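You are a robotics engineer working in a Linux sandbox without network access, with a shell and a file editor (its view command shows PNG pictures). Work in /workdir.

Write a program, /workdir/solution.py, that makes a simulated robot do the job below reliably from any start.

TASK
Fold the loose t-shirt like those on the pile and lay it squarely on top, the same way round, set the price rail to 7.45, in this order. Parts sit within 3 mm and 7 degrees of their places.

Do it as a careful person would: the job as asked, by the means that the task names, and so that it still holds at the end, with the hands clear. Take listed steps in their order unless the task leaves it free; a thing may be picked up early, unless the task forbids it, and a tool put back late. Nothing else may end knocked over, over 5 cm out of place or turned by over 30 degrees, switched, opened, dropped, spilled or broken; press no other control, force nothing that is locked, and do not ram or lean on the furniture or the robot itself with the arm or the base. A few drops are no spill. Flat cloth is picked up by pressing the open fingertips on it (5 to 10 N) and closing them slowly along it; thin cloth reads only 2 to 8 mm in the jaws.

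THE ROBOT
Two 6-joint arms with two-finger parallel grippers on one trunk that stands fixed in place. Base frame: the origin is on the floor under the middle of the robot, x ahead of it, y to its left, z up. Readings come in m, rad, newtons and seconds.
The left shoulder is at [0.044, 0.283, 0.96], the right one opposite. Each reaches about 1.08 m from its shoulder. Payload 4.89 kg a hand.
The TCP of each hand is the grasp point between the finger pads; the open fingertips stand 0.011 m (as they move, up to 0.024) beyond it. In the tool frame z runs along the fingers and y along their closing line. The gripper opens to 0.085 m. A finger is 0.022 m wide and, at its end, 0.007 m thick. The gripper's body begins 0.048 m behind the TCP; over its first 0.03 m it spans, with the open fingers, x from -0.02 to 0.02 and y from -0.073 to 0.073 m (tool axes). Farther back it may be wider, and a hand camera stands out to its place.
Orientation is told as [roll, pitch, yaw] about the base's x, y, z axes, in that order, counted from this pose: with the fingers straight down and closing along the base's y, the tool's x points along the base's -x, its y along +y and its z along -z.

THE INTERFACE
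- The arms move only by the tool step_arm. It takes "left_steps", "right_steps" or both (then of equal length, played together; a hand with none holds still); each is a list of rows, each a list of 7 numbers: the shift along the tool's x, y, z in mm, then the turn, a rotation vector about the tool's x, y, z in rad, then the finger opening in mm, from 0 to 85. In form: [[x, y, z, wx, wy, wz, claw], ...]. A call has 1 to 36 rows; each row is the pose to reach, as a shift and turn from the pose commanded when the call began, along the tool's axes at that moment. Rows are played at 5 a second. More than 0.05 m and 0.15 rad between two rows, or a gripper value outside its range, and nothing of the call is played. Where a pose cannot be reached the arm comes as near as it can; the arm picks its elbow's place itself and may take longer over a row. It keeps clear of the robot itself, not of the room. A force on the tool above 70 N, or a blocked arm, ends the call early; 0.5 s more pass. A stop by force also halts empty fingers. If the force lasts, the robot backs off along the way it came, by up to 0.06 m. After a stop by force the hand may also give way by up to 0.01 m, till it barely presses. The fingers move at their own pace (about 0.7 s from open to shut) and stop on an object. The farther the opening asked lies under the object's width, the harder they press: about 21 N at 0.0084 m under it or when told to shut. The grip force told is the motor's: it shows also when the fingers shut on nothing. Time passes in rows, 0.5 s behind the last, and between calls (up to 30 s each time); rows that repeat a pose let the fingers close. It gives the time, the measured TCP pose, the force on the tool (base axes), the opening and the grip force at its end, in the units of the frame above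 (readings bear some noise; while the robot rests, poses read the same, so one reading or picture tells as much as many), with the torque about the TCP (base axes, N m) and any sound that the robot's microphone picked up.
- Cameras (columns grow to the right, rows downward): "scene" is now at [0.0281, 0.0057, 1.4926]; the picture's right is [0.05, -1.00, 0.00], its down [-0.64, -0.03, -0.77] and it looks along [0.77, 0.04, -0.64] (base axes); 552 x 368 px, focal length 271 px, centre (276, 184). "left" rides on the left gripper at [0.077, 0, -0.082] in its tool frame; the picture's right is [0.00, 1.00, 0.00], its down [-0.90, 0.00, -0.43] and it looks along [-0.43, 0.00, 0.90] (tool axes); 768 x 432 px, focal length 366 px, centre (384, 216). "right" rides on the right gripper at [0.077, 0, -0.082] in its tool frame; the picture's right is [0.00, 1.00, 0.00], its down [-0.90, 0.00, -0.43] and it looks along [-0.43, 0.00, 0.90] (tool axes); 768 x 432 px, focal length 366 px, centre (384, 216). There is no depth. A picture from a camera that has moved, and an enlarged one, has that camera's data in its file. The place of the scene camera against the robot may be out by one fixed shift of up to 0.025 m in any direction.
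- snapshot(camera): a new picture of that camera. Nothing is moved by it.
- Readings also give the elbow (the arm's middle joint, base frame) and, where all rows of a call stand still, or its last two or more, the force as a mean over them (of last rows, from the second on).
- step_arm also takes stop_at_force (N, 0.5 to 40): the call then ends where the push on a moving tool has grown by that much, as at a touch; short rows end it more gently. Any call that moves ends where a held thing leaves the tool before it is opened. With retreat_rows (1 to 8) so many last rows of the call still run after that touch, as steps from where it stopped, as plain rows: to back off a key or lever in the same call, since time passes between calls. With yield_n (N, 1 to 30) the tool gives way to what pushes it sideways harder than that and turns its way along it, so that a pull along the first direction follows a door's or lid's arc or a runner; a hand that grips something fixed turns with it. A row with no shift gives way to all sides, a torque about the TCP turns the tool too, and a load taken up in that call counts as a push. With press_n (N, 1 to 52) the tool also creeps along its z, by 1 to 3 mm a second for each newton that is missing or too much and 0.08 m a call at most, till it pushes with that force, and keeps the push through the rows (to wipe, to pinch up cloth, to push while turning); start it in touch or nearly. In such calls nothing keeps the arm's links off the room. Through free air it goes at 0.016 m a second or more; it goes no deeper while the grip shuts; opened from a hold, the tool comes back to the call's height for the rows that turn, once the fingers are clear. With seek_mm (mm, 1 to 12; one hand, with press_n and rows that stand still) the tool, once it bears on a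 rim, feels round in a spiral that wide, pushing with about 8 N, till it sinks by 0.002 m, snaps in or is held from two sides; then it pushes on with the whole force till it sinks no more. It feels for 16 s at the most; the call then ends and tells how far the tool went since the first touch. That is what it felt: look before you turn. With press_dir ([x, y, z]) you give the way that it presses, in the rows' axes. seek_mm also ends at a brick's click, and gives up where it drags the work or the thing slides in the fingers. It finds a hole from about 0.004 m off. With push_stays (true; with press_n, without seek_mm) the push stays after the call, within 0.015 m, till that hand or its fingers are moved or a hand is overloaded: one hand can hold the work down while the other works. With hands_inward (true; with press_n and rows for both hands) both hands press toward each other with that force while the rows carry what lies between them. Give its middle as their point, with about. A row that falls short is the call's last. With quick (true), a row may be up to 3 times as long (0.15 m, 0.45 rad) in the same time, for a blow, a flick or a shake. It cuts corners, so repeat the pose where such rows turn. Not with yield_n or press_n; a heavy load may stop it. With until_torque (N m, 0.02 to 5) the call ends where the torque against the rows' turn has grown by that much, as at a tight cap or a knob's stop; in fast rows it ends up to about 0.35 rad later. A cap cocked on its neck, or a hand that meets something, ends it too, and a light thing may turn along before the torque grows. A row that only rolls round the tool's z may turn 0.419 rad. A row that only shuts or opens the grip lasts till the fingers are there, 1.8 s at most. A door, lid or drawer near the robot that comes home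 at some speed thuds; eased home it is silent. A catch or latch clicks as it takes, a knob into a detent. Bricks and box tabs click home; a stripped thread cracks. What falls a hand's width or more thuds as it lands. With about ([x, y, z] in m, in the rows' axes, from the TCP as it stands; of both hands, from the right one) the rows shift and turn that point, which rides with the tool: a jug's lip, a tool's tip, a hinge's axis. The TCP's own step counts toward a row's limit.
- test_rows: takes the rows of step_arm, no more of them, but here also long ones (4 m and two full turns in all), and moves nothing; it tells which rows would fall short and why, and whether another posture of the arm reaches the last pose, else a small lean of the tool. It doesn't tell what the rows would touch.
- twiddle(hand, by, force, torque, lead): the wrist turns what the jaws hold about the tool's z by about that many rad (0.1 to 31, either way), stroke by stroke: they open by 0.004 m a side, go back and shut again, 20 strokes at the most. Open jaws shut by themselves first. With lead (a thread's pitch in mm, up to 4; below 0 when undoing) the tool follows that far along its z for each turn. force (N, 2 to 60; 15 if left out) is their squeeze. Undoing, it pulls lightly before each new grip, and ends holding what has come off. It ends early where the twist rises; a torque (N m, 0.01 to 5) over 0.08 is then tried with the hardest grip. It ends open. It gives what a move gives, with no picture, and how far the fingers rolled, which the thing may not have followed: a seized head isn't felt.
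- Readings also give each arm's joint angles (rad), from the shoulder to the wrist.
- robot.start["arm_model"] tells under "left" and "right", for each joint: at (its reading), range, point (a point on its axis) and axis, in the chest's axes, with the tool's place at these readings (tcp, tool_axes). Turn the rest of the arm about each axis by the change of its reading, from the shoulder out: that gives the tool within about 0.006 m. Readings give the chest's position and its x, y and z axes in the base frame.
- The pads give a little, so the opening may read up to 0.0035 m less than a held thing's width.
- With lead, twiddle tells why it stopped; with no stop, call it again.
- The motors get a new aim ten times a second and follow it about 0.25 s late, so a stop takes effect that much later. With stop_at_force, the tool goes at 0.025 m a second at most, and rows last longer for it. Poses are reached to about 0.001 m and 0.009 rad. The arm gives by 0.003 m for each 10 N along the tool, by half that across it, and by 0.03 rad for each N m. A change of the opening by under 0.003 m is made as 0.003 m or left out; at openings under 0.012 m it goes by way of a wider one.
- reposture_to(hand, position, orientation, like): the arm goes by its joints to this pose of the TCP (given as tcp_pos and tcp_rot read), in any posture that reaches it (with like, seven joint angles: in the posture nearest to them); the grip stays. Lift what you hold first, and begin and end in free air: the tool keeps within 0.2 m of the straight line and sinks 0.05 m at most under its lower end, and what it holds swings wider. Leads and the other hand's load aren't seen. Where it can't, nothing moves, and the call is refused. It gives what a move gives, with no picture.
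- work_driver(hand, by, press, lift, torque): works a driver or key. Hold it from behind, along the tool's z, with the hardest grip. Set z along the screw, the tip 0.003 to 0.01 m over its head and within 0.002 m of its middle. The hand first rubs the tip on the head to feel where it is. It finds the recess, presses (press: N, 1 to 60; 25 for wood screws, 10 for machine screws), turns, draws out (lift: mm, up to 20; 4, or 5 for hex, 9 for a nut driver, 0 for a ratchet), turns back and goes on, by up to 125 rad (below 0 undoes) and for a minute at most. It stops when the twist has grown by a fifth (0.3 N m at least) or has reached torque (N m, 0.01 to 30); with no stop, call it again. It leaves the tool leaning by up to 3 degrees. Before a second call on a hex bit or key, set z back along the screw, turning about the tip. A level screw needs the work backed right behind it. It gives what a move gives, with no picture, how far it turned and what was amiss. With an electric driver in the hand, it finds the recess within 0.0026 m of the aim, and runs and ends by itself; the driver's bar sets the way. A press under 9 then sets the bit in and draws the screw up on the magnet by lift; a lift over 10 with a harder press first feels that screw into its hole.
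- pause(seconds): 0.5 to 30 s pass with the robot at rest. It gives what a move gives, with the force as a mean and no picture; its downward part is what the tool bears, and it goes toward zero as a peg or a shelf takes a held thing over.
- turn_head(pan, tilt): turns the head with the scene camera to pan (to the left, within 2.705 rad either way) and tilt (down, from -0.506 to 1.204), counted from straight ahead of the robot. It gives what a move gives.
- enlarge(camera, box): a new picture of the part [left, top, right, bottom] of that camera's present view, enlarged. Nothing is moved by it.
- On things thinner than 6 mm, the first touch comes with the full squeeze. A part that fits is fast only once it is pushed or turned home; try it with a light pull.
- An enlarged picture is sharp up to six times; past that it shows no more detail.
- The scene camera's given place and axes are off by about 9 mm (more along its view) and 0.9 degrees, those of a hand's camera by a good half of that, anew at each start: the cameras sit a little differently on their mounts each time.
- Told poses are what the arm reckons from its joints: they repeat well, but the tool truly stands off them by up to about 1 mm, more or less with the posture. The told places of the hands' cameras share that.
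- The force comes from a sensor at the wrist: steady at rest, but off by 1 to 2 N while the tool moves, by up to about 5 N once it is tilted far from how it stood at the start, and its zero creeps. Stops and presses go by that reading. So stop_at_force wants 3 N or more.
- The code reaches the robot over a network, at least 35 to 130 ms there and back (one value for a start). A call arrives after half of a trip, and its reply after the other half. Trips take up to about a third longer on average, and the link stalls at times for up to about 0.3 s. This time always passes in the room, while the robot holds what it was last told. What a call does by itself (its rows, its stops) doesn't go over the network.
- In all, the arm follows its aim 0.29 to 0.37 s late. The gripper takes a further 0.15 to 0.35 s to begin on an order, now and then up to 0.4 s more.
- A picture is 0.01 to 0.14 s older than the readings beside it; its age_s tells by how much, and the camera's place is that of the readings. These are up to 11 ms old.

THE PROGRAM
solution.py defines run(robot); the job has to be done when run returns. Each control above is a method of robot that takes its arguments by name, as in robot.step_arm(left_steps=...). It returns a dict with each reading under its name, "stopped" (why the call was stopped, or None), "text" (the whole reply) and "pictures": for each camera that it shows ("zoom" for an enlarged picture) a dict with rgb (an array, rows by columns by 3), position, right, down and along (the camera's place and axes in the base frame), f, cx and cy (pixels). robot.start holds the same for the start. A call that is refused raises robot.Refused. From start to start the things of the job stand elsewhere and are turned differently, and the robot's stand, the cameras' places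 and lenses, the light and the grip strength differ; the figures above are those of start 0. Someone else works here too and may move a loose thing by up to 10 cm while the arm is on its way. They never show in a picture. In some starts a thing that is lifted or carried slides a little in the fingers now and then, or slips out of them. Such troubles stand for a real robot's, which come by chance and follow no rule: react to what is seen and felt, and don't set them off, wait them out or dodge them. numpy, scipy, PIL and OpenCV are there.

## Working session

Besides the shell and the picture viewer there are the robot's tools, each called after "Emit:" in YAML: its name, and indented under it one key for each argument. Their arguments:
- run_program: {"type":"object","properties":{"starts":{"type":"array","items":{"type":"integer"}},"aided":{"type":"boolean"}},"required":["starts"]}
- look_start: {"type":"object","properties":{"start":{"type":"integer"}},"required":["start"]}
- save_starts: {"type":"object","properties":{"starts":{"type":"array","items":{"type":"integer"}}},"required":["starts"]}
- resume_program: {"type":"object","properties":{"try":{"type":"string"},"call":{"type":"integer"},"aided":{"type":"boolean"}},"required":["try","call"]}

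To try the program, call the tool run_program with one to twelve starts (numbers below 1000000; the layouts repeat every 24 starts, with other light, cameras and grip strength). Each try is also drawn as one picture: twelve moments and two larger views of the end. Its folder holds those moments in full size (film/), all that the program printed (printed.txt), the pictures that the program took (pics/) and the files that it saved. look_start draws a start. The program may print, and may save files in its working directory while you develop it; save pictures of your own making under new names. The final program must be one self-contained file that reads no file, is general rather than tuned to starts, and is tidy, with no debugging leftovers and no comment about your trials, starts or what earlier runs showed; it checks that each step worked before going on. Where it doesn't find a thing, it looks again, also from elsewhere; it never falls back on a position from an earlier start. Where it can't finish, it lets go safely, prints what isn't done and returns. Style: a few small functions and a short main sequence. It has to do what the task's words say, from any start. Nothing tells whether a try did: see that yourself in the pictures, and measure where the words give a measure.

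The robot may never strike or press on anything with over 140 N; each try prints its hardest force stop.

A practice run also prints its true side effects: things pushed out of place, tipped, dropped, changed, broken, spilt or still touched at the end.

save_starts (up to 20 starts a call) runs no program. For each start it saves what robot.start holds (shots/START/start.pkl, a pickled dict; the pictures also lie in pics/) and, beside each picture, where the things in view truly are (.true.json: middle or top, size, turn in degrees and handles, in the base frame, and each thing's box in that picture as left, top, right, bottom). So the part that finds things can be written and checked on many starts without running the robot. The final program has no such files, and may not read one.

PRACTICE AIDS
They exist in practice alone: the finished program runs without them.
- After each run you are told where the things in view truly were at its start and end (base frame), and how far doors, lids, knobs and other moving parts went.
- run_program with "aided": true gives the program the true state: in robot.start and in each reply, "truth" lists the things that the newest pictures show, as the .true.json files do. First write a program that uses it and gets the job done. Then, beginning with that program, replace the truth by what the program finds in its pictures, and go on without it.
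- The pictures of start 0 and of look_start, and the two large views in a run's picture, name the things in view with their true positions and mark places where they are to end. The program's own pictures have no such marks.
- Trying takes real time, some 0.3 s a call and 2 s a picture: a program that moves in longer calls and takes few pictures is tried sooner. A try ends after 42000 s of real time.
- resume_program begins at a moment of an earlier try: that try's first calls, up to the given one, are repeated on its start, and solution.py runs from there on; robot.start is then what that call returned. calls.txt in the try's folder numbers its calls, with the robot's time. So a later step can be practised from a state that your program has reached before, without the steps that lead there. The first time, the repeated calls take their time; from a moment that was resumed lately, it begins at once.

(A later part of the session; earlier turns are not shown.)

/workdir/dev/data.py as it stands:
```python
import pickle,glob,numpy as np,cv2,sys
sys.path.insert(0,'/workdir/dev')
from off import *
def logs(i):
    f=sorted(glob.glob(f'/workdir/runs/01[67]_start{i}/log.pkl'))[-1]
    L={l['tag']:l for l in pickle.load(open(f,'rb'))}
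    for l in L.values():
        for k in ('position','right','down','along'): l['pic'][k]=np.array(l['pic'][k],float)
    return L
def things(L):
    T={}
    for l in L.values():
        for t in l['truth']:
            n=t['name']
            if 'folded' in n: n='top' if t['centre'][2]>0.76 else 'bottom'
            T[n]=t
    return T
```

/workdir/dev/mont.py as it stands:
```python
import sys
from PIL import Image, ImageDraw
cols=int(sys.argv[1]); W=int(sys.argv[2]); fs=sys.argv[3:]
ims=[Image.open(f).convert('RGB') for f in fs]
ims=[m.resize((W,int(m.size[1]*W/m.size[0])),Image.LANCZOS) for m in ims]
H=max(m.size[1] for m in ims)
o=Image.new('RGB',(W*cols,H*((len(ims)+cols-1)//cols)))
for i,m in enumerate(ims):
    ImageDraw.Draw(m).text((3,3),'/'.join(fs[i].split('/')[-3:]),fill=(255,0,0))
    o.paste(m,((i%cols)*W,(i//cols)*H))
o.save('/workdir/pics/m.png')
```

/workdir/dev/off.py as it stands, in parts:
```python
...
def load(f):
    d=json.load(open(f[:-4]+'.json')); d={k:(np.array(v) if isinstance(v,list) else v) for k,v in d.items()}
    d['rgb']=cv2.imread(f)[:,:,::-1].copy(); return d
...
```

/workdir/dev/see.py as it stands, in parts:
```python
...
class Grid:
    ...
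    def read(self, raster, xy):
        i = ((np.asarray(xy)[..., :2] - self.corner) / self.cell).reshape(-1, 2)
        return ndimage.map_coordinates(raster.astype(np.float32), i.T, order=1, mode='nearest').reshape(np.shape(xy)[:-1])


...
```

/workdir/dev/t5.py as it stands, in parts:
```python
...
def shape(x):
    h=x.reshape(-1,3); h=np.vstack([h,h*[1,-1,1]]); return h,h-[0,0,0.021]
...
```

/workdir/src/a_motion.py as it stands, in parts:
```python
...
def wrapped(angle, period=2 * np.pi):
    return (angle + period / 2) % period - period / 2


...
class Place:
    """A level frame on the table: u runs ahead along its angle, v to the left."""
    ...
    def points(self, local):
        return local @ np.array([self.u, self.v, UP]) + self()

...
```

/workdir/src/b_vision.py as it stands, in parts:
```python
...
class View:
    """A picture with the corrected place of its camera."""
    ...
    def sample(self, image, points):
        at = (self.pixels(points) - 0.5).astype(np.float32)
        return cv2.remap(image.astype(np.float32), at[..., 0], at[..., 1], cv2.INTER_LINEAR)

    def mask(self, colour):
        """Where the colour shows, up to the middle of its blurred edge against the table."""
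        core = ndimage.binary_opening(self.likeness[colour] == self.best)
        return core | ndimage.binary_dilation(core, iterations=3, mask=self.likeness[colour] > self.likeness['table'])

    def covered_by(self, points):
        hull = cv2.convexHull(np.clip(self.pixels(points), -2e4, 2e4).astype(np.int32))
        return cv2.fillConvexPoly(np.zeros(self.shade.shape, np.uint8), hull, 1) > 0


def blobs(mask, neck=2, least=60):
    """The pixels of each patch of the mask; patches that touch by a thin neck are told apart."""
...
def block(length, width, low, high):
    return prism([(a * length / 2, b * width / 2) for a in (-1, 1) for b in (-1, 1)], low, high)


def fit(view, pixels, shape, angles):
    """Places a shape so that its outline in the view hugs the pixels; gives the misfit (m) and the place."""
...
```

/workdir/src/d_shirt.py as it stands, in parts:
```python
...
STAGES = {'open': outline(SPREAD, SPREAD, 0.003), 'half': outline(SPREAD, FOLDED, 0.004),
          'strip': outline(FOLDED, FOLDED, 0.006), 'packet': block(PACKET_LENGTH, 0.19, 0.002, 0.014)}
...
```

Emit:
run_program:
  starts: [2,4,18,17,11,13,23,3]

```text
start 2: the program ran to its end; ended at 168 s after 70 calls; force stops 0; side effects: none; picture: runs/018_start2/film.png
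truly, at the start (base frame, m): yellow t-shirt middle [0.891, 0.198, 0.742], its own corners (two of the hem, then the upper outer ends) [[0.657, 0.035, 0.742], [0.662, 0.368, 0.742], [1.01, 0.448, 0.743], [1.002, -0.057, 0.743]], the middle of its top edge [1.094, 0.194, 0.742], 100% lying open; price rail middle [0.715, -0.324, 0.753], turned -97.0 degrees; green pound tile middle [0.675, -0.054, 0.766], turned -147.0 degrees; red seven tile middle [0.695, -0.152, 0.766], turned 82.0 degrees; black point tile middle [0.653, -0.463, 0.766], turned 44.0 degrees; blue four tile middle [0.631, -0.044, 0.766], turned 72.0 degrees; purple five tile middle [0.649, -0.337, 0.766], turned -95.0 degrees
truly, at the end (base frame, m): yellow t-shirt middle [0.788, 0.172, 0.746], its own corners (two of the hem, then the upper outer ends) [[0.573, 0.161, 0.714], [0.564, 0.195, 0.741], [0.902, 0.092, 0.767], [0.902, 0.226, 0.752]], the middle of its top edge [0.988, 0.163, 0.742], 47% lying open; price rail middle [0.715, -0.324, 0.753], turned -97.0 degrees; green pound tile middle [0.675, -0.054, 0.766], turned -147.0 degrees; red seven tile middle [0.695, -0.152, 0.766], turned 82.0 degrees; black point tile middle [0.653, -0.463, 0.766], turned 44.0 degrees; blue four tile middle [0.631, -0.044, 0.766], turned 72.0 degrees; purple five tile middle [0.649, -0.337, 0.766], turned -95.0 degrees; blue seed tube middle [0.736, -0.9, 0.769], turned -90.0 degrees
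table 0.7405101527496936 0.5990000000000001 -0.5989999999999999 t 36.9
one hand 1
open misfit 0.8 [0.661 0.2  ] -0.7 t 40.0
held 2.8 3.1
half misfit 7.9 [0.668 0.201] 1.0 t 62.7
half misfit 5.3 [0.668 0.154] 6.3 t 76.8
   goal [0.67  0.125] 16.0
half misfit 5.3 [0.671 0.148] 8.0 t 90.0
   goal [0.67  0.125] 16.0
held 3.1 2.8
strip misfit 9.1 [0.673 0.144] 8.6 t 112.2
strip misfit 6.4 [0.556 0.163] 2.8 t 127.0
   goal [0.564 0.17 ] 0.0
strip misfit 7.1 [0.559 0.169] 0.7 t 140.5
   goal [0.564 0.17 ] 0.0
faces 3.1 0.0
packet misfit 30.5 [0.69  0.169] -2.3 t 167.3

start 4: the program ran to its end; ended at 159 s after 70 calls; force stops 0; side effects: none; picture: runs/018_start4/film.png
truly, at the start (base frame, m): yellow t-shirt middle [0.87, 0.229, 0.742], its own corners (two of the hem, then the upper outer ends) [[0.641, 0.059, 0.742], [0.636, 0.392, 0.742], [0.981, 0.483, 0.743], [0.989, -0.021, 0.743]], the middle of its top edge [1.073, 0.232, 0.742], 100% lying open; price rail middle [0.699, -0.239, 0.753], turned -87.0 degrees; green pound tile middle [0.636, -0.165, 0.766], turned 38.0 degrees; red seven tile middle [0.625, -0.298, 0.766], turned -43.0 degrees; black point tile middle [0.667, -0.406, 0.766], turned -137.0 degrees; blue four tile middle [0.664, -0.105, 0.766], turned 39.0 degrees; purple five tile middle [0.619, -0.372, 0.766], turned 88.0 degrees
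truly, at the end (base frame, m): yellow t-shirt middle [0.783, 0.172, 0.745], its own corners (two of the hem, then the upper outer ends) [[0.567, 0.151, 0.716], [0.568, 0.192, 0.721], [0.895, 0.1, 0.766], [0.885, 0.231, 0.752]], the middle of its top edge [0.985, 0.172, 0.742], 48% lying open; price rail middle [0.699, -0.239, 0.753], turned -87.0 degrees; green pound tile middle [0.636, -0.165, 0.766], turned 38.0 degrees; red seven tile middle [0.625, -0.298, 0.766], turned -43.0 degrees; black point tile middle [0.667, -0.406, 0.766], turned -137.0 degrees; blue four tile middle [0.664, -0.105, 0.766], turned 39.0 degrees; purple five tile middle [0.619, -0.372, 0.766], turned 88.0 degrees; blue seed tube middle [0.736, -0.85, 0.769], turned -90.0 degrees; soil tamper middle [0.803, -0.85, 0.775], turned -90.0 degrees; dust blower middle [0.736, -0.916, 0.782], turned -90.0 degrees
table 0.739740011749999 0.5990000000000001 -0.5469999999999998 t 36.6
one hand 1
open misfit 0.7 [0.639 0.225] 1.0 t 39.8
held 3.2 3.2
half misfit 5.7 [0.645 0.224] 2.0 t 63.1
half misfit 4.2 [0.668 0.136] 12.3 t 78.6
   goal [0.67  0.125] 16.0
half misfit 3.9 [0.669 0.131] 13.1 t 91.7
   goal [0.67  0.125] 16.0
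held 4.0 2.4
strip misfit 6.9 [0.668 0.134] 11.6 t 114.4
strip misfit 4.7 [0.556 0.162] 3.8 t 127.5
   goal [0.564 0.17 ] 0.0
strip misfit 5.1 [0.557 0.164] 3.6 t 139.6
   goal [0.564 0.17 ] 0.0
faces 0.0 4.0
packet misfit 30.4 [0.677 0.169] 2.0 t 158.4

start 18: the program ran to its end; ended at 200 s after 84 calls; force stops 0; side effects: none; picture: runs/018_start18/film.png
truly, at the start (base frame, m): yellow t-shirt middle [0.877, 0.276, 0.742], its own corners (two of the hem, then the upper outer ends) [[0.632, 0.13, 0.742], [0.661, 0.462, 0.742], [1.013, 0.518, 0.743], [0.97, 0.015, 0.743]], the middle of its top edge [1.079, 0.259, 0.742], 100% lying open; price rail middle [0.688, -0.239, 0.753], turned -82.0 degrees; green pound tile middle [0.615, -0.188, 0.766], turned 96.0 degrees; red seven tile middle [0.658, 0.014, 0.766], turned 24.0 degrees; black point tile middle [0.62, -0.302, 0.766], turned -112.0 degrees; blue four tile middle [0.731, -0.015, 0.766], turned -138.0 degrees; purple five tile middle [0.768, -0.471, 0.766], turned 59.0 degrees; folded yellow t-shirt middle [0.969, -0.275, 0.771], turned -121.0 degrees; folded yellow t-shirt middle [0.967, -0.267, 0.75], turned -124.0 degrees
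truly, at the end (base frame, m): yellow t-shirt middle [0.711, 0.163, 0.749], its own corners (two of the hem, then the upper outer ends) [[0.806, 0.052, 0.751], [0.8, 0.18, 0.748], [0.767, 0.115, 0.745], [0.772, -0.001, 0.743]], the middle of its top edge [0.826, 0.224, 0.742], 39% lying open; price rail middle [0.688, -0.239, 0.753], turned -82.0 degrees; green pound tile middle [0.615, -0.188, 0.766], turned 96.0 degrees; red seven tile middle [0.658, 0.014, 0.766], turned 24.0 degrees; black point tile middle [0.62, -0.302, 0.766], turned -112.0 degrees; blue four tile middle [0.731, -0.015, 0.766], turned -138.0 degrees; purple five tile middle [0.768, -0.471, 0.766], turned 59.0 degrees; blue seed tube middle [0.736, -0.85, 0.769], turned -90.0 degrees; soil tamper middle [0.803, -0.85, 0.775], turned -90.0 degrees
table 0.7405702349993577 0.5970000000000001 -0.5449999999999998 t 35.7
one hand 1
open misfit 0.8 [0.646 0.297] -4.5 t 38.8
open misfit 3.7 [0.643 0.293] -4.9 t 51.9
   goal [0.607 0.255] 7.0
open misfit 6.1 [0.641 0.292] -5.1 t 66.9
   goal [0.607 0.255] 7.0
  NOT ARRIVED t=80 None {} left want [0.959 0.044 0.12 ] got [0.958 0.044 0.038] right want [0.654 0.156 0.12 ] got [0.653 0.156 0.026]
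  NOT ARRIVED t=80 None {} left want [0.958 0.044 0.12 ] got [0.958 0.044 0.065] right want [0.653 0.156 0.12 ] got [0.654 0.156 0.033]
half misfit 20.4 [0.612 0.291] -15.4 t 85.1
half misfit 18.8 [0.691 0.118] 21.8 t 100.3
   goal [0.668 0.125] 16.0
half misfit 20.0 [0.682 0.134] 17.7 t 113.4
   goal [0.668 0.125] 16.0
held 3.6 3.2
strip misfit 14.4 [0.696 0.107] 19.3 t 135.9
strip misfit 17.7 [0.567 0.165] 7.2 t 152.1
   goal [0.562 0.17 ] 0.0
strip misfit 17.6 [0.569 0.157] 9.7 t 164.1
   goal [0.562 0.17 ] 0.0
faces 2.4 34.0
held 2.4 2.4
packet misfit 14.5 [0.714 0.158] -4.8 t 199.9

start 17: the program crashed; ended at 120 s after 54 calls; force stops 0; side effects: none; picture: runs/018_start17/film.png
truly, at the start (base frame, m): yellow t-shirt middle [0.869, 0.252, 0.742], its own corners (two of the hem, then the upper outer ends) [[0.616, 0.121, 0.742], [0.664, 0.45, 0.742], [1.019, 0.485, 0.743], [0.946, -0.015, 0.743]], the middle of its top edge [1.07, 0.222, 0.742], 100% lying open; price rail middle [0.717, -0.225, 0.753], turned -93.0 degrees; green pound tile middle [0.708, -0.506, 0.766], turned 179.0 degrees; red seven tile middle [0.749, -0.053, 0.766], turned 44.0 degrees; black point tile middle [0.639, -0.333, 0.766], turned 4.0 degrees; blue four tile middle [0.806, -0.326, 0.766], turned -120.0 degrees; purple five tile middle [0.779, -0.258, 0.766], turned -75.0 degrees
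truly, at the end (base frame, m): yellow t-shirt middle [0.892, 0.221, 0.744], its own corners (two of the hem, then the upper outer ends) [[0.723, 0.011, 0.745], [0.644, 0.329, 0.745], [0.965, 0.474, 0.748], [0.96, 0.02, 0.741]], the middle of its top edge [1.091, 0.242, 0.742], 93% lying open; price rail middle [0.717, -0.225, 0.753], turned -93.0 degrees; green pound tile middle [0.708, -0.506, 0.766], turned 179.0 degrees; red seven tile middle [0.749, -0.053, 0.766], turned 44.0 degrees; black point tile middle [0.639, -0.333, 0.766], turned 4.0 degrees; blue four tile middle [0.806, -0.326, 0.766], turned -120.0 degrees; purple five tile middle [0.779, -0.258, 0.766], turned -75.0 degrees; blue seed tube middle [0.736, -0.85, 0.769], turned -90.0 degrees; soil tamper middle [0.803, -0.85, 0.775], turned -90.0 degrees
table 0.7408300469999844 0.5990000000000001 -0.5509999999999998 t 35.5
one hand 1
open misfit 0.7 [0.642 0.284] -8.2 t 38.4
open misfit 6.8 [0.644 0.284] -6.7 t 54.0
   goal [0.609 0.255] 7.0
open misfit 12.5 [0.645 0.284] -6.4 t 67.7
   goal [0.609 0.255] 7.0
  NOT ARRIVED t=80 None {} left want [0.955 0.025 0.12 ] got [0.955 0.028 0.036] right want [0.653 0.147 0.12 ] got [0.653 0.148 0.036]
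  NOT ARRIVED t=81 None {} left want [0.955 0.028 0.12 ] got [0.956 0.028 0.078] right want [0.653 0.148 0.12 ] got [0.653 0.149 0.04 ]
half misfit 16.9 [0.628 0.28 ] -12.4 t 85.5
half misfit 15.6 [0.677 0.119] 17.3 t 101.9
   goal [0.67  0.125] 16.0
Traceback (most recent call last):
  File "solution.py", line 595, in run
    shirt=find_shirt(cell,'strip',shirt.angle)
  File "solution.py", line 511, in find_shirt
    misfit, place = min((f for f in fits if f[1].xy[1] > 0.03), key=lambda f: f[0])
                    ~~~^^^^^^^^^^^^^^^^^^^^^^^^^^^^^^^^^^^^^^^^^^^^^^^^^^^^^^^^^^^^
ValueError: min() iterable argument is empty

start 11: the program ran to its end; ended at 212 s after 84 calls; force stops 0; side effects: none; picture: runs/018_start11/film.png
truly, at the start (base frame, m): yellow t-shirt middle [0.862, 0.259, 0.742], its own corners (two of the hem, then the upper outer ends) [[0.63, 0.093, 0.742], [0.631, 0.426, 0.742], [0.978, 0.511, 0.743], [0.977, 0.006, 0.743]], the middle of its top edge [1.065, 0.258, 0.742], 100% lying open; price rail middle [0.705, -0.217, 0.753], turned -92.0 degrees; green pound tile middle [0.641, -0.248, 0.766], turned -2.0 degrees; red seven tile middle [0.77, 0.017, 0.766], turned -133.0 degrees; black point tile middle [0.682, -0.407, 0.766], turned 63.0 degrees; blue four tile middle [0.748, -0.369, 0.766], turned -148.0 degrees; purple five tile middle [0.646, -0.188, 0.766], turned -62.0 degrees
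truly, at the end (base frame, m): yellow t-shirt middle [0.662, 0.218, 0.749], its own corners (two of the hem, then the upper outer ends) [[0.568, 0.174, 0.699], [0.688, 0.242, 0.795], [0.76, 0.176, 0.761], [0.748, 0.026, 0.745]], the middle of its top edge [0.812, 0.275, 0.742], 44% lying open; price rail middle [0.705, -0.217, 0.753], turned -92.0 degrees; green pound tile middle [0.641, -0.248, 0.766], turned -2.0 degrees; red seven tile middle [0.77, 0.017, 0.766], turned -133.0 degrees; black point tile middle [0.682, -0.407, 0.766], turned 63.0 degrees; blue four tile middle [0.748, -0.369, 0.766], turned -148.0 degrees; purple five tile middle [0.646, -0.188, 0.766], turned -62.0 degrees; blue seed tube middle [0.736, -0.85, 0.769], turned -90.0 degrees; soil tamper middle [0.803, -0.85, 0.775], turned -90.0 degrees
table 0.74002 0.5990000000000001 -0.5489999999999998 t 38.6
one hand 0
open misfit 0.6 [0.633 0.26 ] -0.2 t 42.1
open misfit 6.9 [0.633 0.259] 0.6 t 56.4
   goal [0.609 0.255] 7.0
open misfit 11.9 [0.631 0.26 ] 0.3 t 70.2
   goal [0.609 0.255] 7.0
half misfit 14.7 [0.609 0.258] -8.2 t 88.5
  NOT ARRIVED t=98 None {'press_n': 4} left want [0.991 0.139 0.012] got [0.964 0.136 0.006] right want [0.716 0.074 0.015] got [0.688 0.12  0.003]
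  NOT ARRIVED t=99 None {} left want [0.964 0.136 0.12 ] got [0.964 0.137 0.023] right want [0.688 0.12  0.12 ] got [0.688 0.118 0.037]
  NOT ARRIVED t=100 None {} left want [0.964 0.137 0.12 ] got [0.962 0.138 0.066] right want [0.688 0.118 0.12 ] got [0.689 0.119 0.093]
half misfit 17.9 [0.665 0.15 ] 18.7 t 104.7
   goal [0.67  0.125] 16.0
  NOT ARRIVED t=115 None {} left want [0.996 0.137 0.12 ] got [0.994 0.137 0.071] right want [0.725 0.073 0.12 ] got [0.724 0.073 0.078]
  NOT ARRIVED t=116 None {} left want [0.994 0.137 0.12 ] got [0.992 0.138 0.096] right want [0.724 0.073 0.12 ] got [0.724 0.073 0.12 ]
half misfit 18.7 [0.672 0.122] 17.6 t 121.2
   goal [0.67  0.125] 16.0
held 3.2 2.4
strip misfit 10.6 [0.683 0.109] 17.2 t 143.7
strip misfit 12.5 [0.562 0.177] -8.3 t 163.1
   goal [0.564 0.17 ] 0.0
strip misfit 17.1 [0.562 0.173] -2.6 t 179.0
   goal [0.564 0.17 ] 0.0
faces 6.8 2.0
  NOT ARRIVED t=205 stopped in row 9 (right hand): the held thing left the tool; the commanded pose is now the measured one {} left want [0.779 0.239 0.018] got [0.611 0.24  0.173] right want [0.779 0.106 0.018] got [0.607 0.107 0.172]
held 4.8 0.8
packet misfit 23.4 [0.666 0.204] -3.2 t 211.7

start 13: the program ran to its end; ended at 178 s after 73 calls; force stops 0; side effects: none; picture: runs/018_start13/film.png
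truly, at the start (base frame, m): yellow t-shirt middle [0.874, 0.231, 0.742], its own corners (two of the hem, then the upper outer ends) [[0.67, 0.031, 0.742], [0.62, 0.36, 0.742], [0.95, 0.497, 0.743], [1.026, -0.002, 0.743]], the middle of its top edge [1.075, 0.261, 0.742], 100% lying open; price rail middle [0.72, -0.26, 0.753], turned -90.0 degrees; green pound tile middle [0.654, -0.214, 0.766], turned -124.0 degrees; red seven tile middle [0.671, -0.124, 0.766], turned -55.0 degrees; black point tile middle [0.713, -0.07, 0.766], turned -19.0 degrees; blue four tile middle [0.682, -0.394, 0.766], turned -34.0 degrees; purple five tile middle [0.619, -0.338, 0.766], turned 92.0 degrees
truly, at the end (base frame, m): yellow t-shirt middle [0.704, 0.159, 0.753], its own corners (two of the hem, then the upper outer ends) [[0.828, 0.15, 0.742], [0.824, 0.202, 0.746], [0.708, 0.082, 0.761], [0.714, 0.211, 0.752]], the middle of its top edge [0.808, 0.148, 0.742], 25% lying open; price rail middle [0.72, -0.26, 0.753], turned -90.0 degrees; green pound tile middle [0.654, -0.214, 0.766], turned -124.0 degrees; red seven tile middle [0.671, -0.124, 0.766], turned -55.0 degrees; black point tile middle [0.713, -0.07, 0.766], turned -19.0 degrees; blue four tile middle [0.682, -0.394, 0.766], turned -34.0 degrees; purple five tile middle [0.619, -0.338, 0.766], turned 92.0 degrees; blue seed tube middle [0.736, -0.85, 0.769], turned -90.0 degrees; soil tamper middle [0.803, -0.85, 0.775], turned -90.0 degrees
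table 0.7405400469999844 0.5990000000000001 -0.5489999999999998 t 35.9
one hand 0
open misfit 0.7 [0.647 0.196] 8.6 t 38.9
held 3.1 3.1
half misfit 4.1 [0.649 0.192] 9.1 t 60.0
  NOT ARRIVED t=72 None {} left want [0.986 0.147 0.12 ] got [0.986 0.148 0.022] right want [0.714 0.091 0.12 ] got [0.713 0.091 0.044]
  NOT ARRIVED t=73 None {} left want [0.986 0.148 0.12 ] got [0.984 0.148 0.065] right want [0.713 0.091 0.12 ] got [0.714 0.091 0.094]
half misfit 3.3 [0.663 0.151] 12.8 t 76.8
   goal [0.67  0.125] 16.0
half misfit 2.9 [0.667 0.14 ] 13.2 t 92.3
   goal [0.67  0.125] 16.0
held 3.9 2.9
strip misfit 6.8 [0.67  0.138] 12.3 t 114.6
strip misfit 8.1 [0.568 0.156] 4.8 t 130.2
   goal [0.564 0.17 ] 0.0
strip misfit 8.2 [0.566 0.167] 0.2 t 145.8
   goal [0.564 0.17 ] 0.0
faces 3.6 4.4
held 3.1 3.9
packet misfit 11.6 [0.734 0.159] 2.0 t 177.8

start 23: the program ran to its end; ended at 177 s after 74 calls; force stops 0; side effects: none; picture: runs/018_start23/film.png
truly, at the start (base frame, m): yellow t-shirt middle [0.867, 0.261, 0.742], its own corners (two of the hem, then the upper outer ends) [[0.657, 0.068, 0.742], [0.617, 0.399, 0.742], [0.951, 0.526, 0.743], [1.011, 0.025, 0.743]], the middle of its top edge [1.069, 0.286, 0.742], 100% lying open; price rail middle [0.717, -0.274, 0.753], turned -87.0 degrees; green pound tile middle [0.692, -0.133, 0.766], turned 173.0 degrees; red seven tile middle [0.634, -0.241, 0.766], turned 55.0 degrees; black point tile middle [0.733, -0.415, 0.766], turned -149.0 degrees; blue four tile middle [0.772, -0.266, 0.766], turned 85.0 degrees; purple five tile middle [0.645, -0.388, 0.766], turned -98.0 degrees
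truly, at the end (base frame, m): yellow t-shirt middle [0.712, 0.161, 0.752], its own corners (two of the hem, then the upper outer ends) [[0.824, 0.154, 0.745], [0.813, 0.22, 0.756], [0.735, 0.079, 0.763], [0.738, 0.207, 0.751]], the middle of its top edge [0.824, 0.147, 0.742], 27% lying open; price rail middle [0.717, -0.274, 0.753], turned -87.0 degrees; green pound tile middle [0.692, -0.133, 0.766], turned 173.0 degrees; red seven tile middle [0.634, -0.241, 0.766], turned 55.0 degrees; black point tile middle [0.733, -0.415, 0.766], turned -149.0 degrees; blue four tile middle [0.772, -0.266, 0.766], turned 85.0 degrees; purple five tile middle [0.645, -0.388, 0.766], turned -98.0 degrees; blue seed tube middle [0.736, -0.85, 0.769], turned -90.0 degrees; soil tamper middle [0.803, -0.85, 0.775], turned -90.0 degrees
table 0.7398901879997494 0.5990000000000001 -0.5449999999999998 t 35.2
one hand 0
open misfit 0.8 [0.639 0.234] 7.0 t 38.3
held 3.2 3.2
half misfit 5.3 [0.64  0.231] 7.3 t 60.7
  NOT ARRIVED t=70 None {'press_n': 4} left want [0.991 0.138 0.012] got [0.974 0.168 0.006] right want [0.719 0.072 0.015] got [0.703 0.122 0.006]
  NOT ARRIVED t=71 None {} left want [0.974 0.168 0.12 ] got [0.973 0.168 0.023] right want [0.703 0.122 0.12 ] got [0.703 0.12  0.039]
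  NOT ARRIVED t=72 None {} left want [0.973 0.168 0.12 ] got [0.971 0.169 0.055] right want [0.703 0.12  0.12 ] got [0.703 0.12  0.093]
half misfit 3.7 [0.655 0.177] 13.1 t 76.5
   goal [0.67  0.125] 16.0
  NOT ARRIVED t=86 None {} left want [0.991 0.143 0.12 ] got [0.99  0.143 0.033] right want [0.721 0.083 0.12 ] got [0.721 0.082 0.041]
  NOT ARRIVED t=86 None {} left want [0.99  0.143 0.12 ] got [0.989 0.144 0.066] right want [0.721 0.082 0.12 ] got [0.721 0.082 0.081]
half misfit 3.2 [0.668 0.137] 15.3 t 90.6
   goal [0.67  0.125] 16.0
held 3.2 2.3
strip misfit 7.5 [0.673 0.135] 14.5 t 111.6
strip misfit 7.1 [0.56  0.164] 4.3 t 128.2
   goal [0.564 0.17 ] 0.0
strip misfit 6.9 [0.561 0.17 ] 1.1 t 141.8
   goal [0.564 0.17 ] 0.0
faces 2.9 3.6
held 2.9 3.2
packet misfit 11.4 [0.737 0.169] 3.6 t 177.1

start 3: the program ran to its end; ended at 190 s after 80 calls; force stops 0; side effects: none; picture: runs/018_start3/film.png
truly, at the start (base frame, m): yellow t-shirt middle [0.959, 0.345, 0.742], its own corners (two of the hem, then the upper outer ends) [[0.709, 0.207, 0.742], [0.749, 0.538, 0.742], [1.104, 0.582, 0.743], [1.043, 0.081, 0.743]], the middle of its top edge [1.161, 0.32, 0.742], 100% lying open; price rail middle [0.77, -0.16, 0.753], turned -90.0 degrees; green pound tile middle [0.691, -0.195, 0.766], turned 0.0 degrees; red seven tile middle [0.714, -0.028, 0.766], turned -56.0 degrees; black point tile middle [0.698, -0.274, 0.766], turned -115.0 degrees; blue four tile middle [0.707, -0.133, 0.766], turned -127.0 degrees; purple five tile middle [0.811, 0.099, 0.766], turned -137.0 degrees
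truly, at the end (base frame, m): yellow t-shirt middle [0.762, 0.171, 0.752], its own corners (two of the hem, then the upper outer ends) [[0.879, 0.148, 0.743], [0.877, 0.199, 0.743], [0.782, 0.1, 0.756], [0.764, 0.219, 0.755]], the middle of its top edge [0.869, 0.172, 0.742], 25% lying open; price rail middle [0.77, -0.16, 0.753], turned -90.0 degrees; green pound tile middle [0.691, -0.195, 0.766], turned 0.0 degrees; red seven tile middle [0.714, -0.028, 0.766], turned -56.0 degrees; black point tile middle [0.698, -0.274, 0.766], turned -115.0 degrees; blue four tile middle [0.707, -0.133, 0.766], turned -127.0 degrees; purple five tile middle [0.797, 0.075, 0.766], turned -96.0 degrees; blue seed tube middle [0.786, -0.75, 0.769], turned -90.0 degrees; dust blower middle [0.786, -0.816, 0.782], turned -90.0 degrees; soil tamper middle [0.853, -0.75, 0.775], turned -90.0 degrees; purple seed tube middle [0.719, -0.882, 0.769], turned -90.0 degrees; yellow seed tube middle [0.853, -0.816, 0.769], turned -90.0 degrees; red seed tube middle [0.786, -0.882, 0.769], turned -90.0 degrees
table 0.7407802349993576 0.6490000000000001 -0.44699999999999973 t 34.1
one hand 0
open misfit 0.9 [0.73  0.373] -6.5 t 36.6
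open misfit 1.1 [0.668 0.261] 5.5 t 54.0
   goal [0.659 0.255] 7.0
held 3.6 3.2
half misfit 5.5 [0.675 0.257] 6.2 t 75.4
  NOT ARRIVED t=85 None {'press_n': 4} left want [1.045 0.138 0.013] got [1.011 0.194 0.005] right want [0.769 0.072 0.015] got [0.731 0.162 0.007]
  NOT ARRIVED t=86 None {} left want [1.011 0.194 0.12 ] got [1.011 0.193 0.031] right want [0.731 0.162 0.12 ] got [0.732 0.16  0.04 ]
  NOT ARRIVED t=86 None {} left want [1.011 0.193 0.12 ] got [1.009 0.194 0.064] right want [0.732 0.16  0.12 ] got [0.732 0.16  0.08 ]
half misfit 3.8 [0.685 0.226] 7.4 t 90.8
   goal [0.72  0.125] 16.0
  NOT ARRIVED t=99 None {'press_n': 4} left want [1.047 0.138 0.014] got [1.028 0.169 0.006] right want [0.769 0.072 0.015] got [0.751 0.124 0.007]
  NOT ARRIVED t=100 None {} left want [1.028 0.169 0.12 ] got [1.028 0.168 0.043] right want [0.751 0.124 0.12 ] got [0.751 0.123 0.077]
  NOT ARRIVED t=101 None {} left want [1.028 0.168 0.12 ] got [1.025 0.169 0.081] right want [0.751 0.123 0.12 ] got [0.752 0.123 0.121]
half misfit 3.5 [0.702 0.179] 12.4 t 105.7
   goal [0.72  0.125] 16.0
held 3.2 2.1
strip misfit 6.9 [0.703 0.176] 14.0 t 126.8
strip misfit 4.4 [0.608 0.173] 1.3 t 143.8
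   goal [0.614 0.17 ] 0.0
strip misfit 4.3 [0.614 0.17 ] 1.0 t 158.0
   goal [0.614 0.17 ] 0.0
faces 4.4 4.4
held 3.2 4.0
packet misfit 8.6 [0.786 0.171] 3.0 t 189.6
```

```bash
cd /workdir; cat > dev/zm.sh <<'E'
# zm.sh COLS WIDTH SKIP run-dirs... : montage of the zoom pictures after the first SKIP of each run, one run per row
c=$1; w=$2; k=$3; shift 3; python3 - "$c" "$w" "$k" "$@" <<'P'
import sys,glob
from PIL import Image, ImageDraw
c,w,k=map(int,sys.argv[1:4]); rows=[]
for d in sys.argv[4:]:
    fs=sorted(glob.glob(d+'/pics/*zoom*.png'))[k:]
    for i in range(0,len(fs),c): rows.append(fs[i:i+c])
h=w*2//3; o=Image.new('RGB',(w*c,h*len(rows)))
for r,fs in enumerate(rows):
    for i,f in enumerate(fs):
        m=Image.open(f).convert('RGB').resize((w,h),Image.LANCZOS); ImageDraw.Draw(m).text((3,3),f.split('/')[-3][4:]+' '+f.split('/')[-1][:3],fill=(255,0,0)); o.paste(m,(i*w,r*h))
o.save('/workdir/pics/m.png')
P
E
bash dev/zm.sh 5 380 4 runs/018_start4 runs/018_start13 runs/018_start3
```

```text
(no output)
```

View /workdir/pics/m.png

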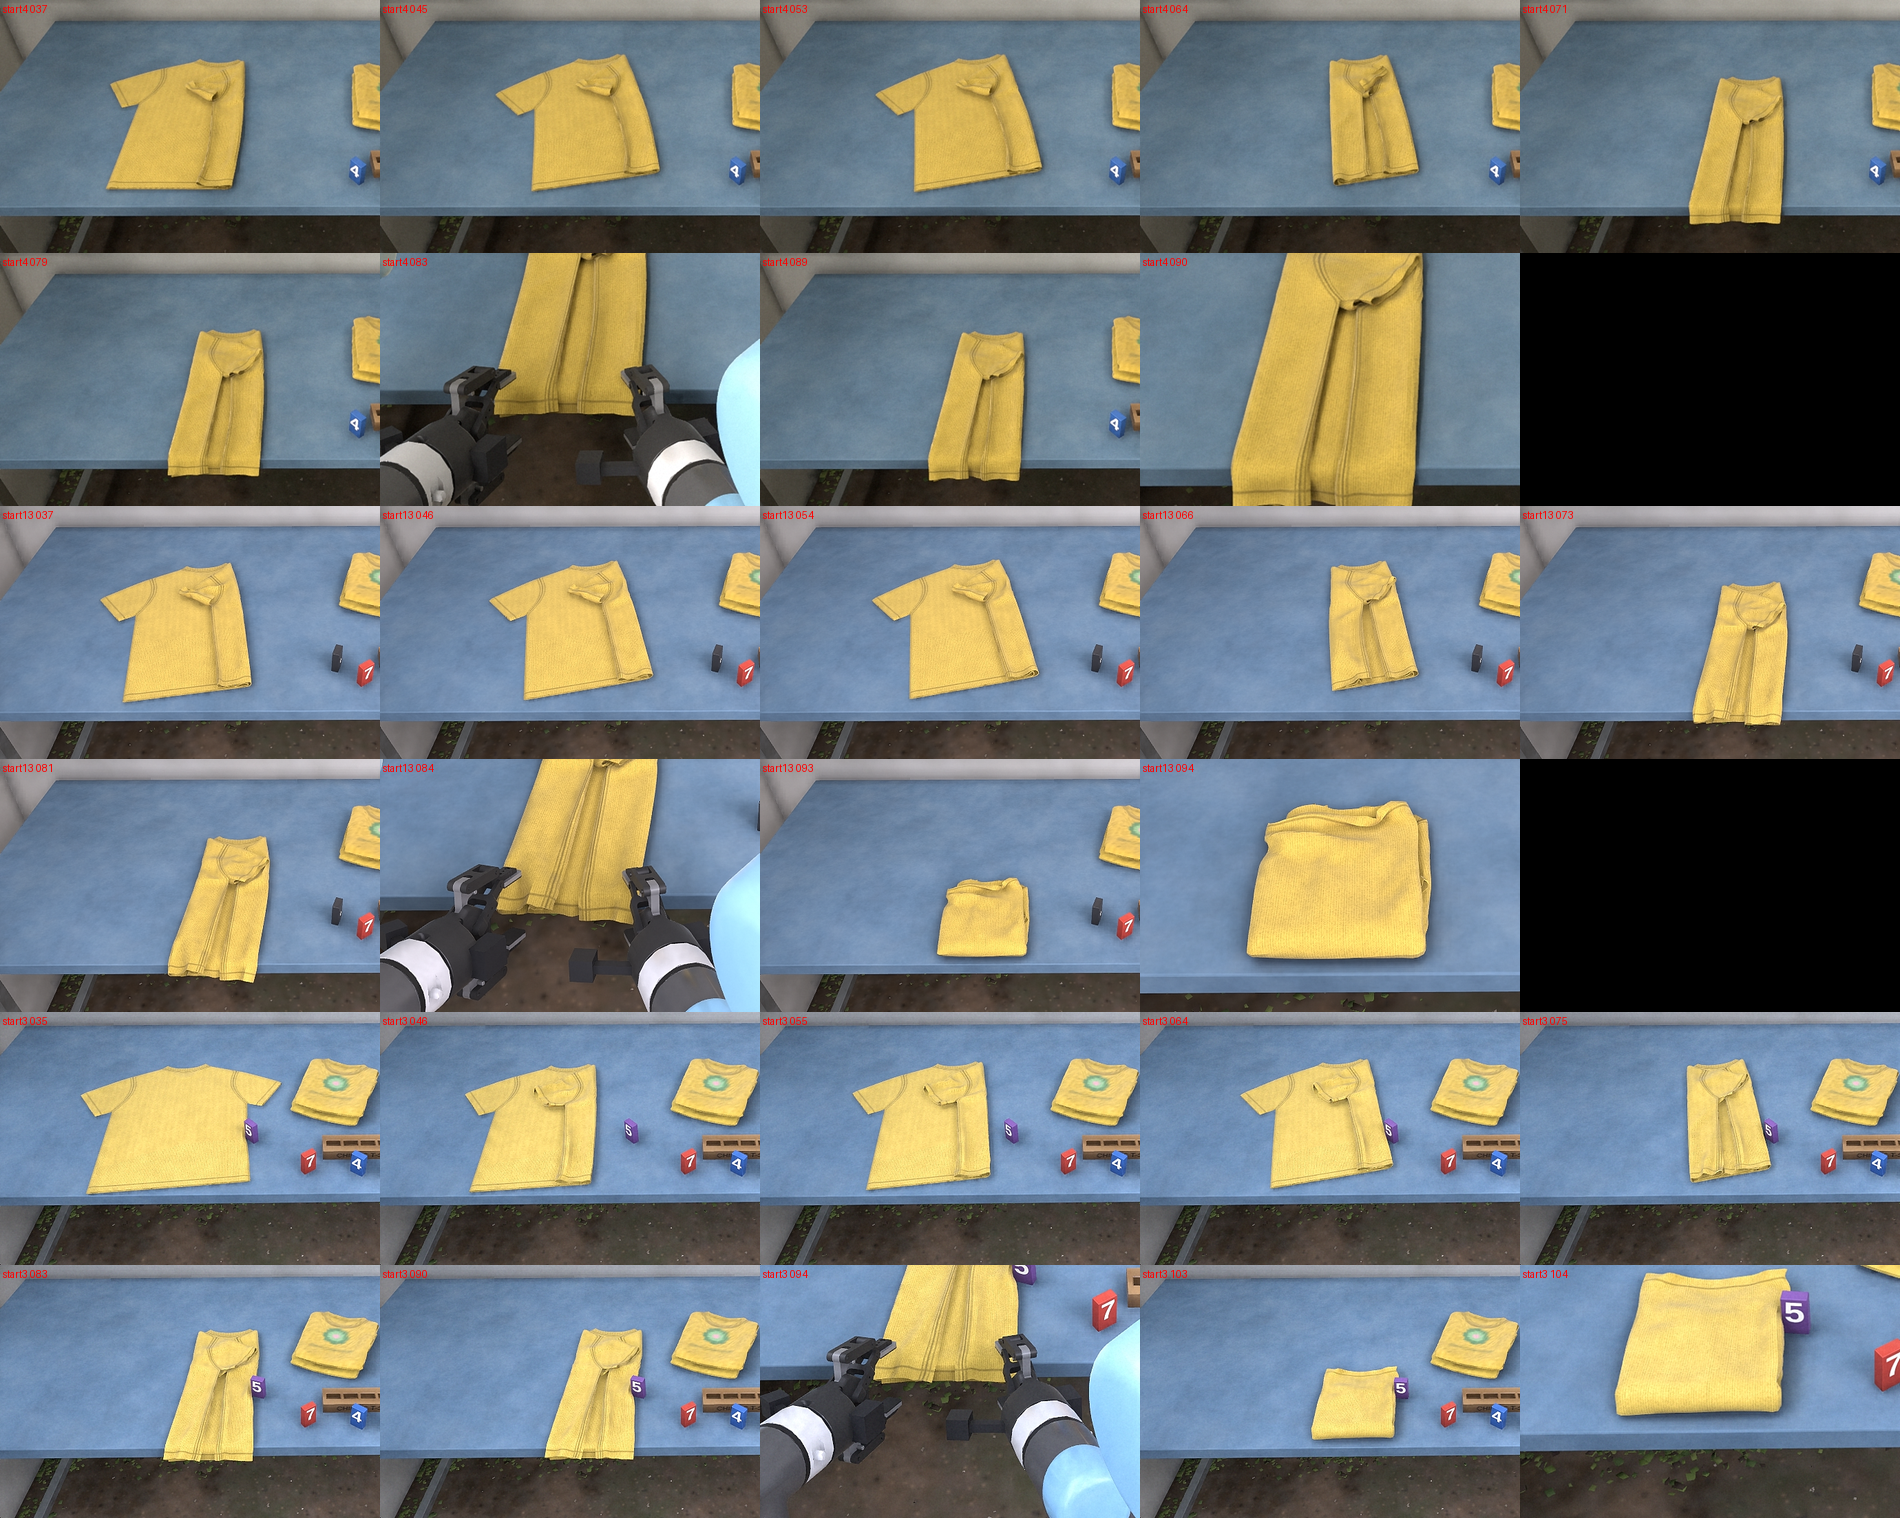

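```bash
cd /workdir; for s in 18 11 2; do ls runs/018_start$s/pics/*zoom*.png | tail -n +4 | head -4; done > /tmp/l; python3 dev/mont.py 4 400 $(cat /tmp/l)
```

```text
(no output)
```

View /workdir/pics/m.png

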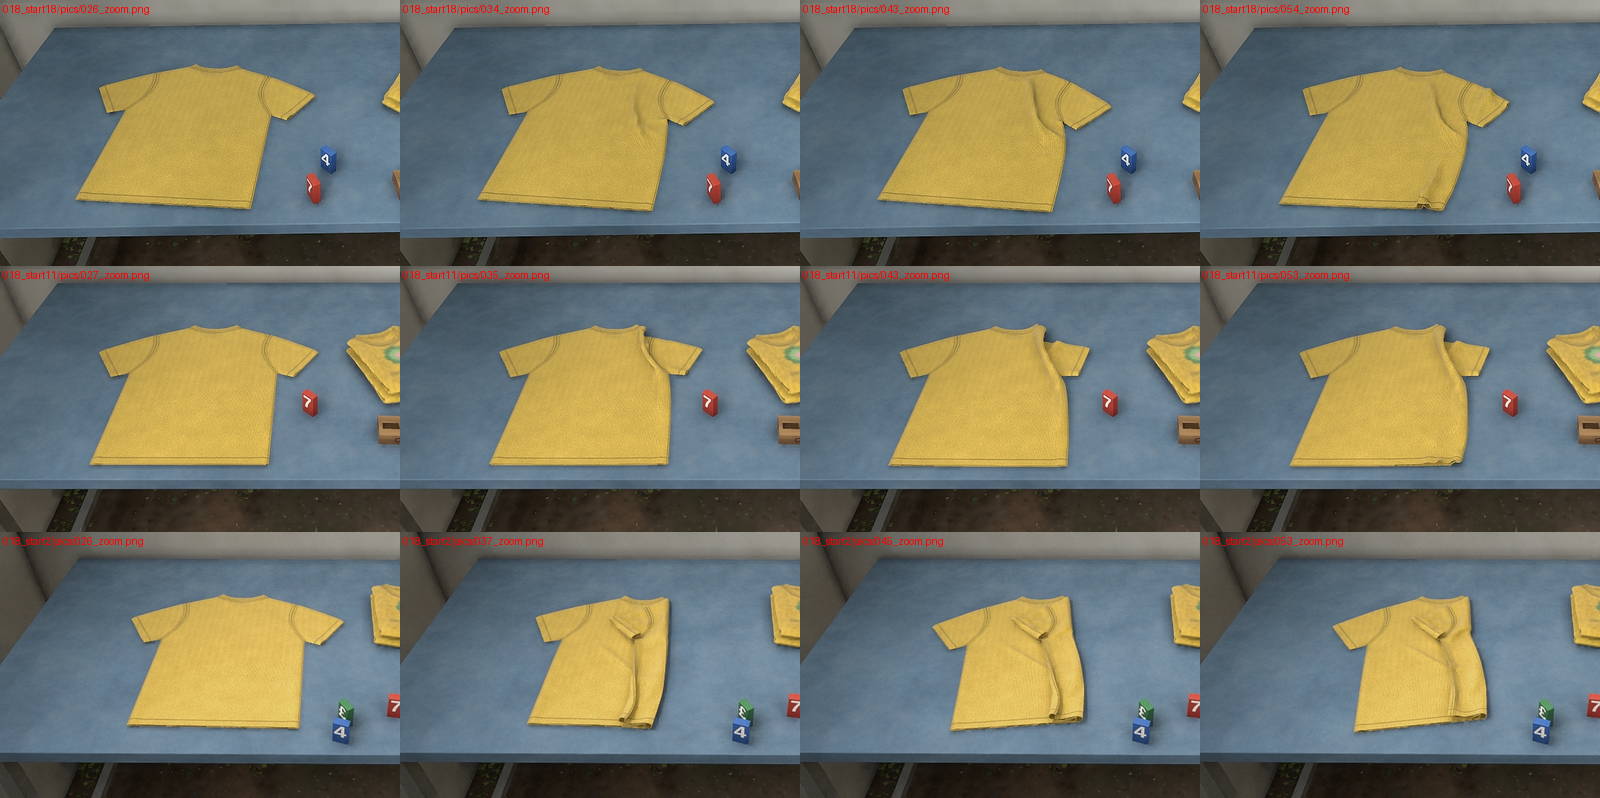

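```bash
cd /workdir; cat > dev/rect.py <<'E'
import sys,glob; sys.path.insert(0,'/workdir/dev')
from off import *
exec(''.join(open(f).read() for f in sorted(glob.glob('/workdir/src/[a-y]_*.py'))))
def rectified(v,P,shape,u0=0.48,u1=-0.04,w=0.15,res=0.001,h=0.004):
    U,Vv=np.meshgrid(np.arange(u0,u1,-res),np.arange(w,-w,-res),indexing='ij')
    im=np.clip(v.sample(v.picture['rgb'],P.points(np.stack([U,Vv,np.full_like(U,h)],-1))),0,255).astype(np.uint8)
    cv2.polylines(im,[cv2.convexHull(np.stack([(w-shape[:,1])/res,(u0-shape[:,0])/res],-1).astype(np.int32))],True,(255,255,255))
    return im
if __name__=='__main__':
    ims=[]
    for a in sys.argv[1:]:
        f,stage,ang=a.split(':'); v=View(load(f),'scene',np.zeros(6))
        m,P=min((fit(v,b,STAGES[stage],[radians(float(ang))]) for b in blobs(v.mask('yellow'),3,2000)[:1]),key=lambda f:f[0]); ims.append(rectified(v,P,STAGES[stage]))
    cv2.imwrite('/workdir/pics/m.png',np.hstack(ims)[:,:,::-1])
E
python3 dev/rect.py runs/018_start2/pics/037_zoom.png:half:0 runs/018_start4/pics/037_zoom.png:half:0 runs/018_start4/pics/064_zoom.png:strip:12 runs/018_start13/pics/066_zoom.png:strip:12 runs/018_start3/pics/075_zoom.png:strip:12 runs/018_start3/pics/090_zoom.png:strip:0
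```

```text
(no output)
```

View /workdir/pics/m.png

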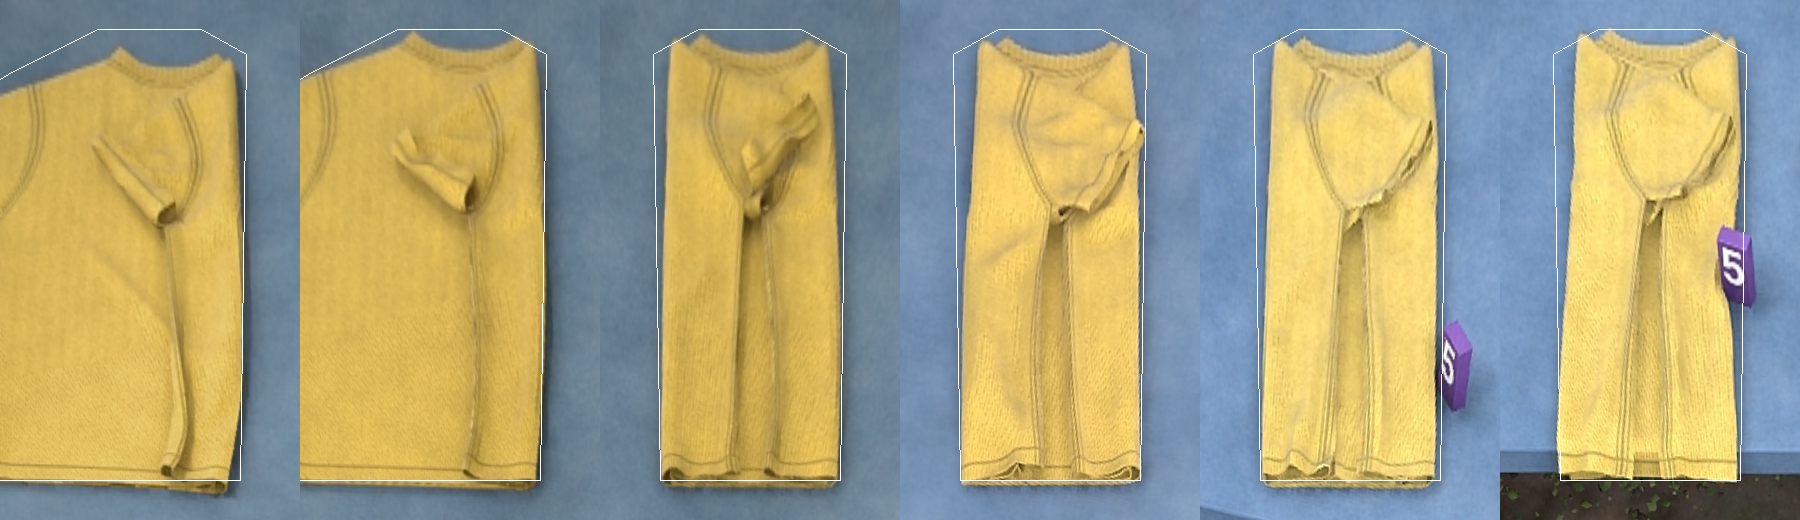

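```bash
cd /workdir; cat > dev/t9.py <<'E'
import sys; sys.path.insert(0,'dev')
from data import *
from rect import *
cal=pickle.load(open('dev/cal.pkl','rb'))
acc=0; faces=[]
for i in range(12):
    L=logs(i); T=things(L); E,ed=cal[i]; t=T['price rail']; P=Place(t['centre'],radians(t['yaw']))
    v=View(L['rail0']['pic'],'right',E['right']); m,Q=fit(v,blobs(v.mask('wood')&v.covered_by(P.points(block(.24,.09,0,.03))))[0],block(.2,.052,0,.026),[P.angle])
    Vv,U=np.meshgrid(np.arange(0.035,-0.035,-0.0002),np.arange(-0.11,0.11,0.0002),indexing='ij')
    acc=acc+v.sample(v.picture['rgb'],Q.points(np.stack([U,Vv,np.full_like(U,0.026)],-1)))/12
    N=Place(P.xy,wrapped(P.angle+np.pi/2,np.pi)-np.pi/2); row=[]
    H,U=np.meshgrid(np.arange(0.026,0,-0.0004),np.arange(-0.11,0.11,0.0004),indexing='ij')
    for tag,cam in (('zr','scene'),('v1','right')):
        v=View(L[tag]['pic'],cam,E[cam]); row.append(v.sample(v.picture['rgb'],N.points(np.stack([U,np.full_like(U,-0.026),H],-1)))[::2,:])
    faces.append(np.hstack(row)); print(i,t['yaw'],end='; ')
g=acc.mean(-1); print()
print('along',[round(float(-0.11+0.0002*k),4) for k in np.nonzero(np.diff((g[150:200].mean(0)>0.8*g[75:95,200:900].mean()).astype(int)))[0]])
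print('across',[round(float(0.035-0.0002*k),4) for k in np.nonzero(np.diff((g[:,500:600].mean(1)>0.8*g[75:95,200:900].mean()).astype(int)))[0]])
cv2.imwrite('pics/m.png',np.clip(np.vstack([acc]+faces),0,255).astype(np.uint8)[:,:,::-1])
E
python3 dev/t9.py
```

```text
0 -89.0; 1 82.0; 2 -97.0; 3 -90.0; 4 -87.0; 5 -89.0; 6 -90.0; 7 -93.0; 8 -90.0; 9 -87.0; 10 -90.0; 11 -92.0; 
along [-0.0928, -0.0596, -0.055, -0.0218, -0.0172, 0.0158, 0.0208, 0.0534, 0.0588, 0.091, 0.0996, 0.1036]
across [0.029, 0.0258, 0.0074, -0.0098, -0.0264]
```

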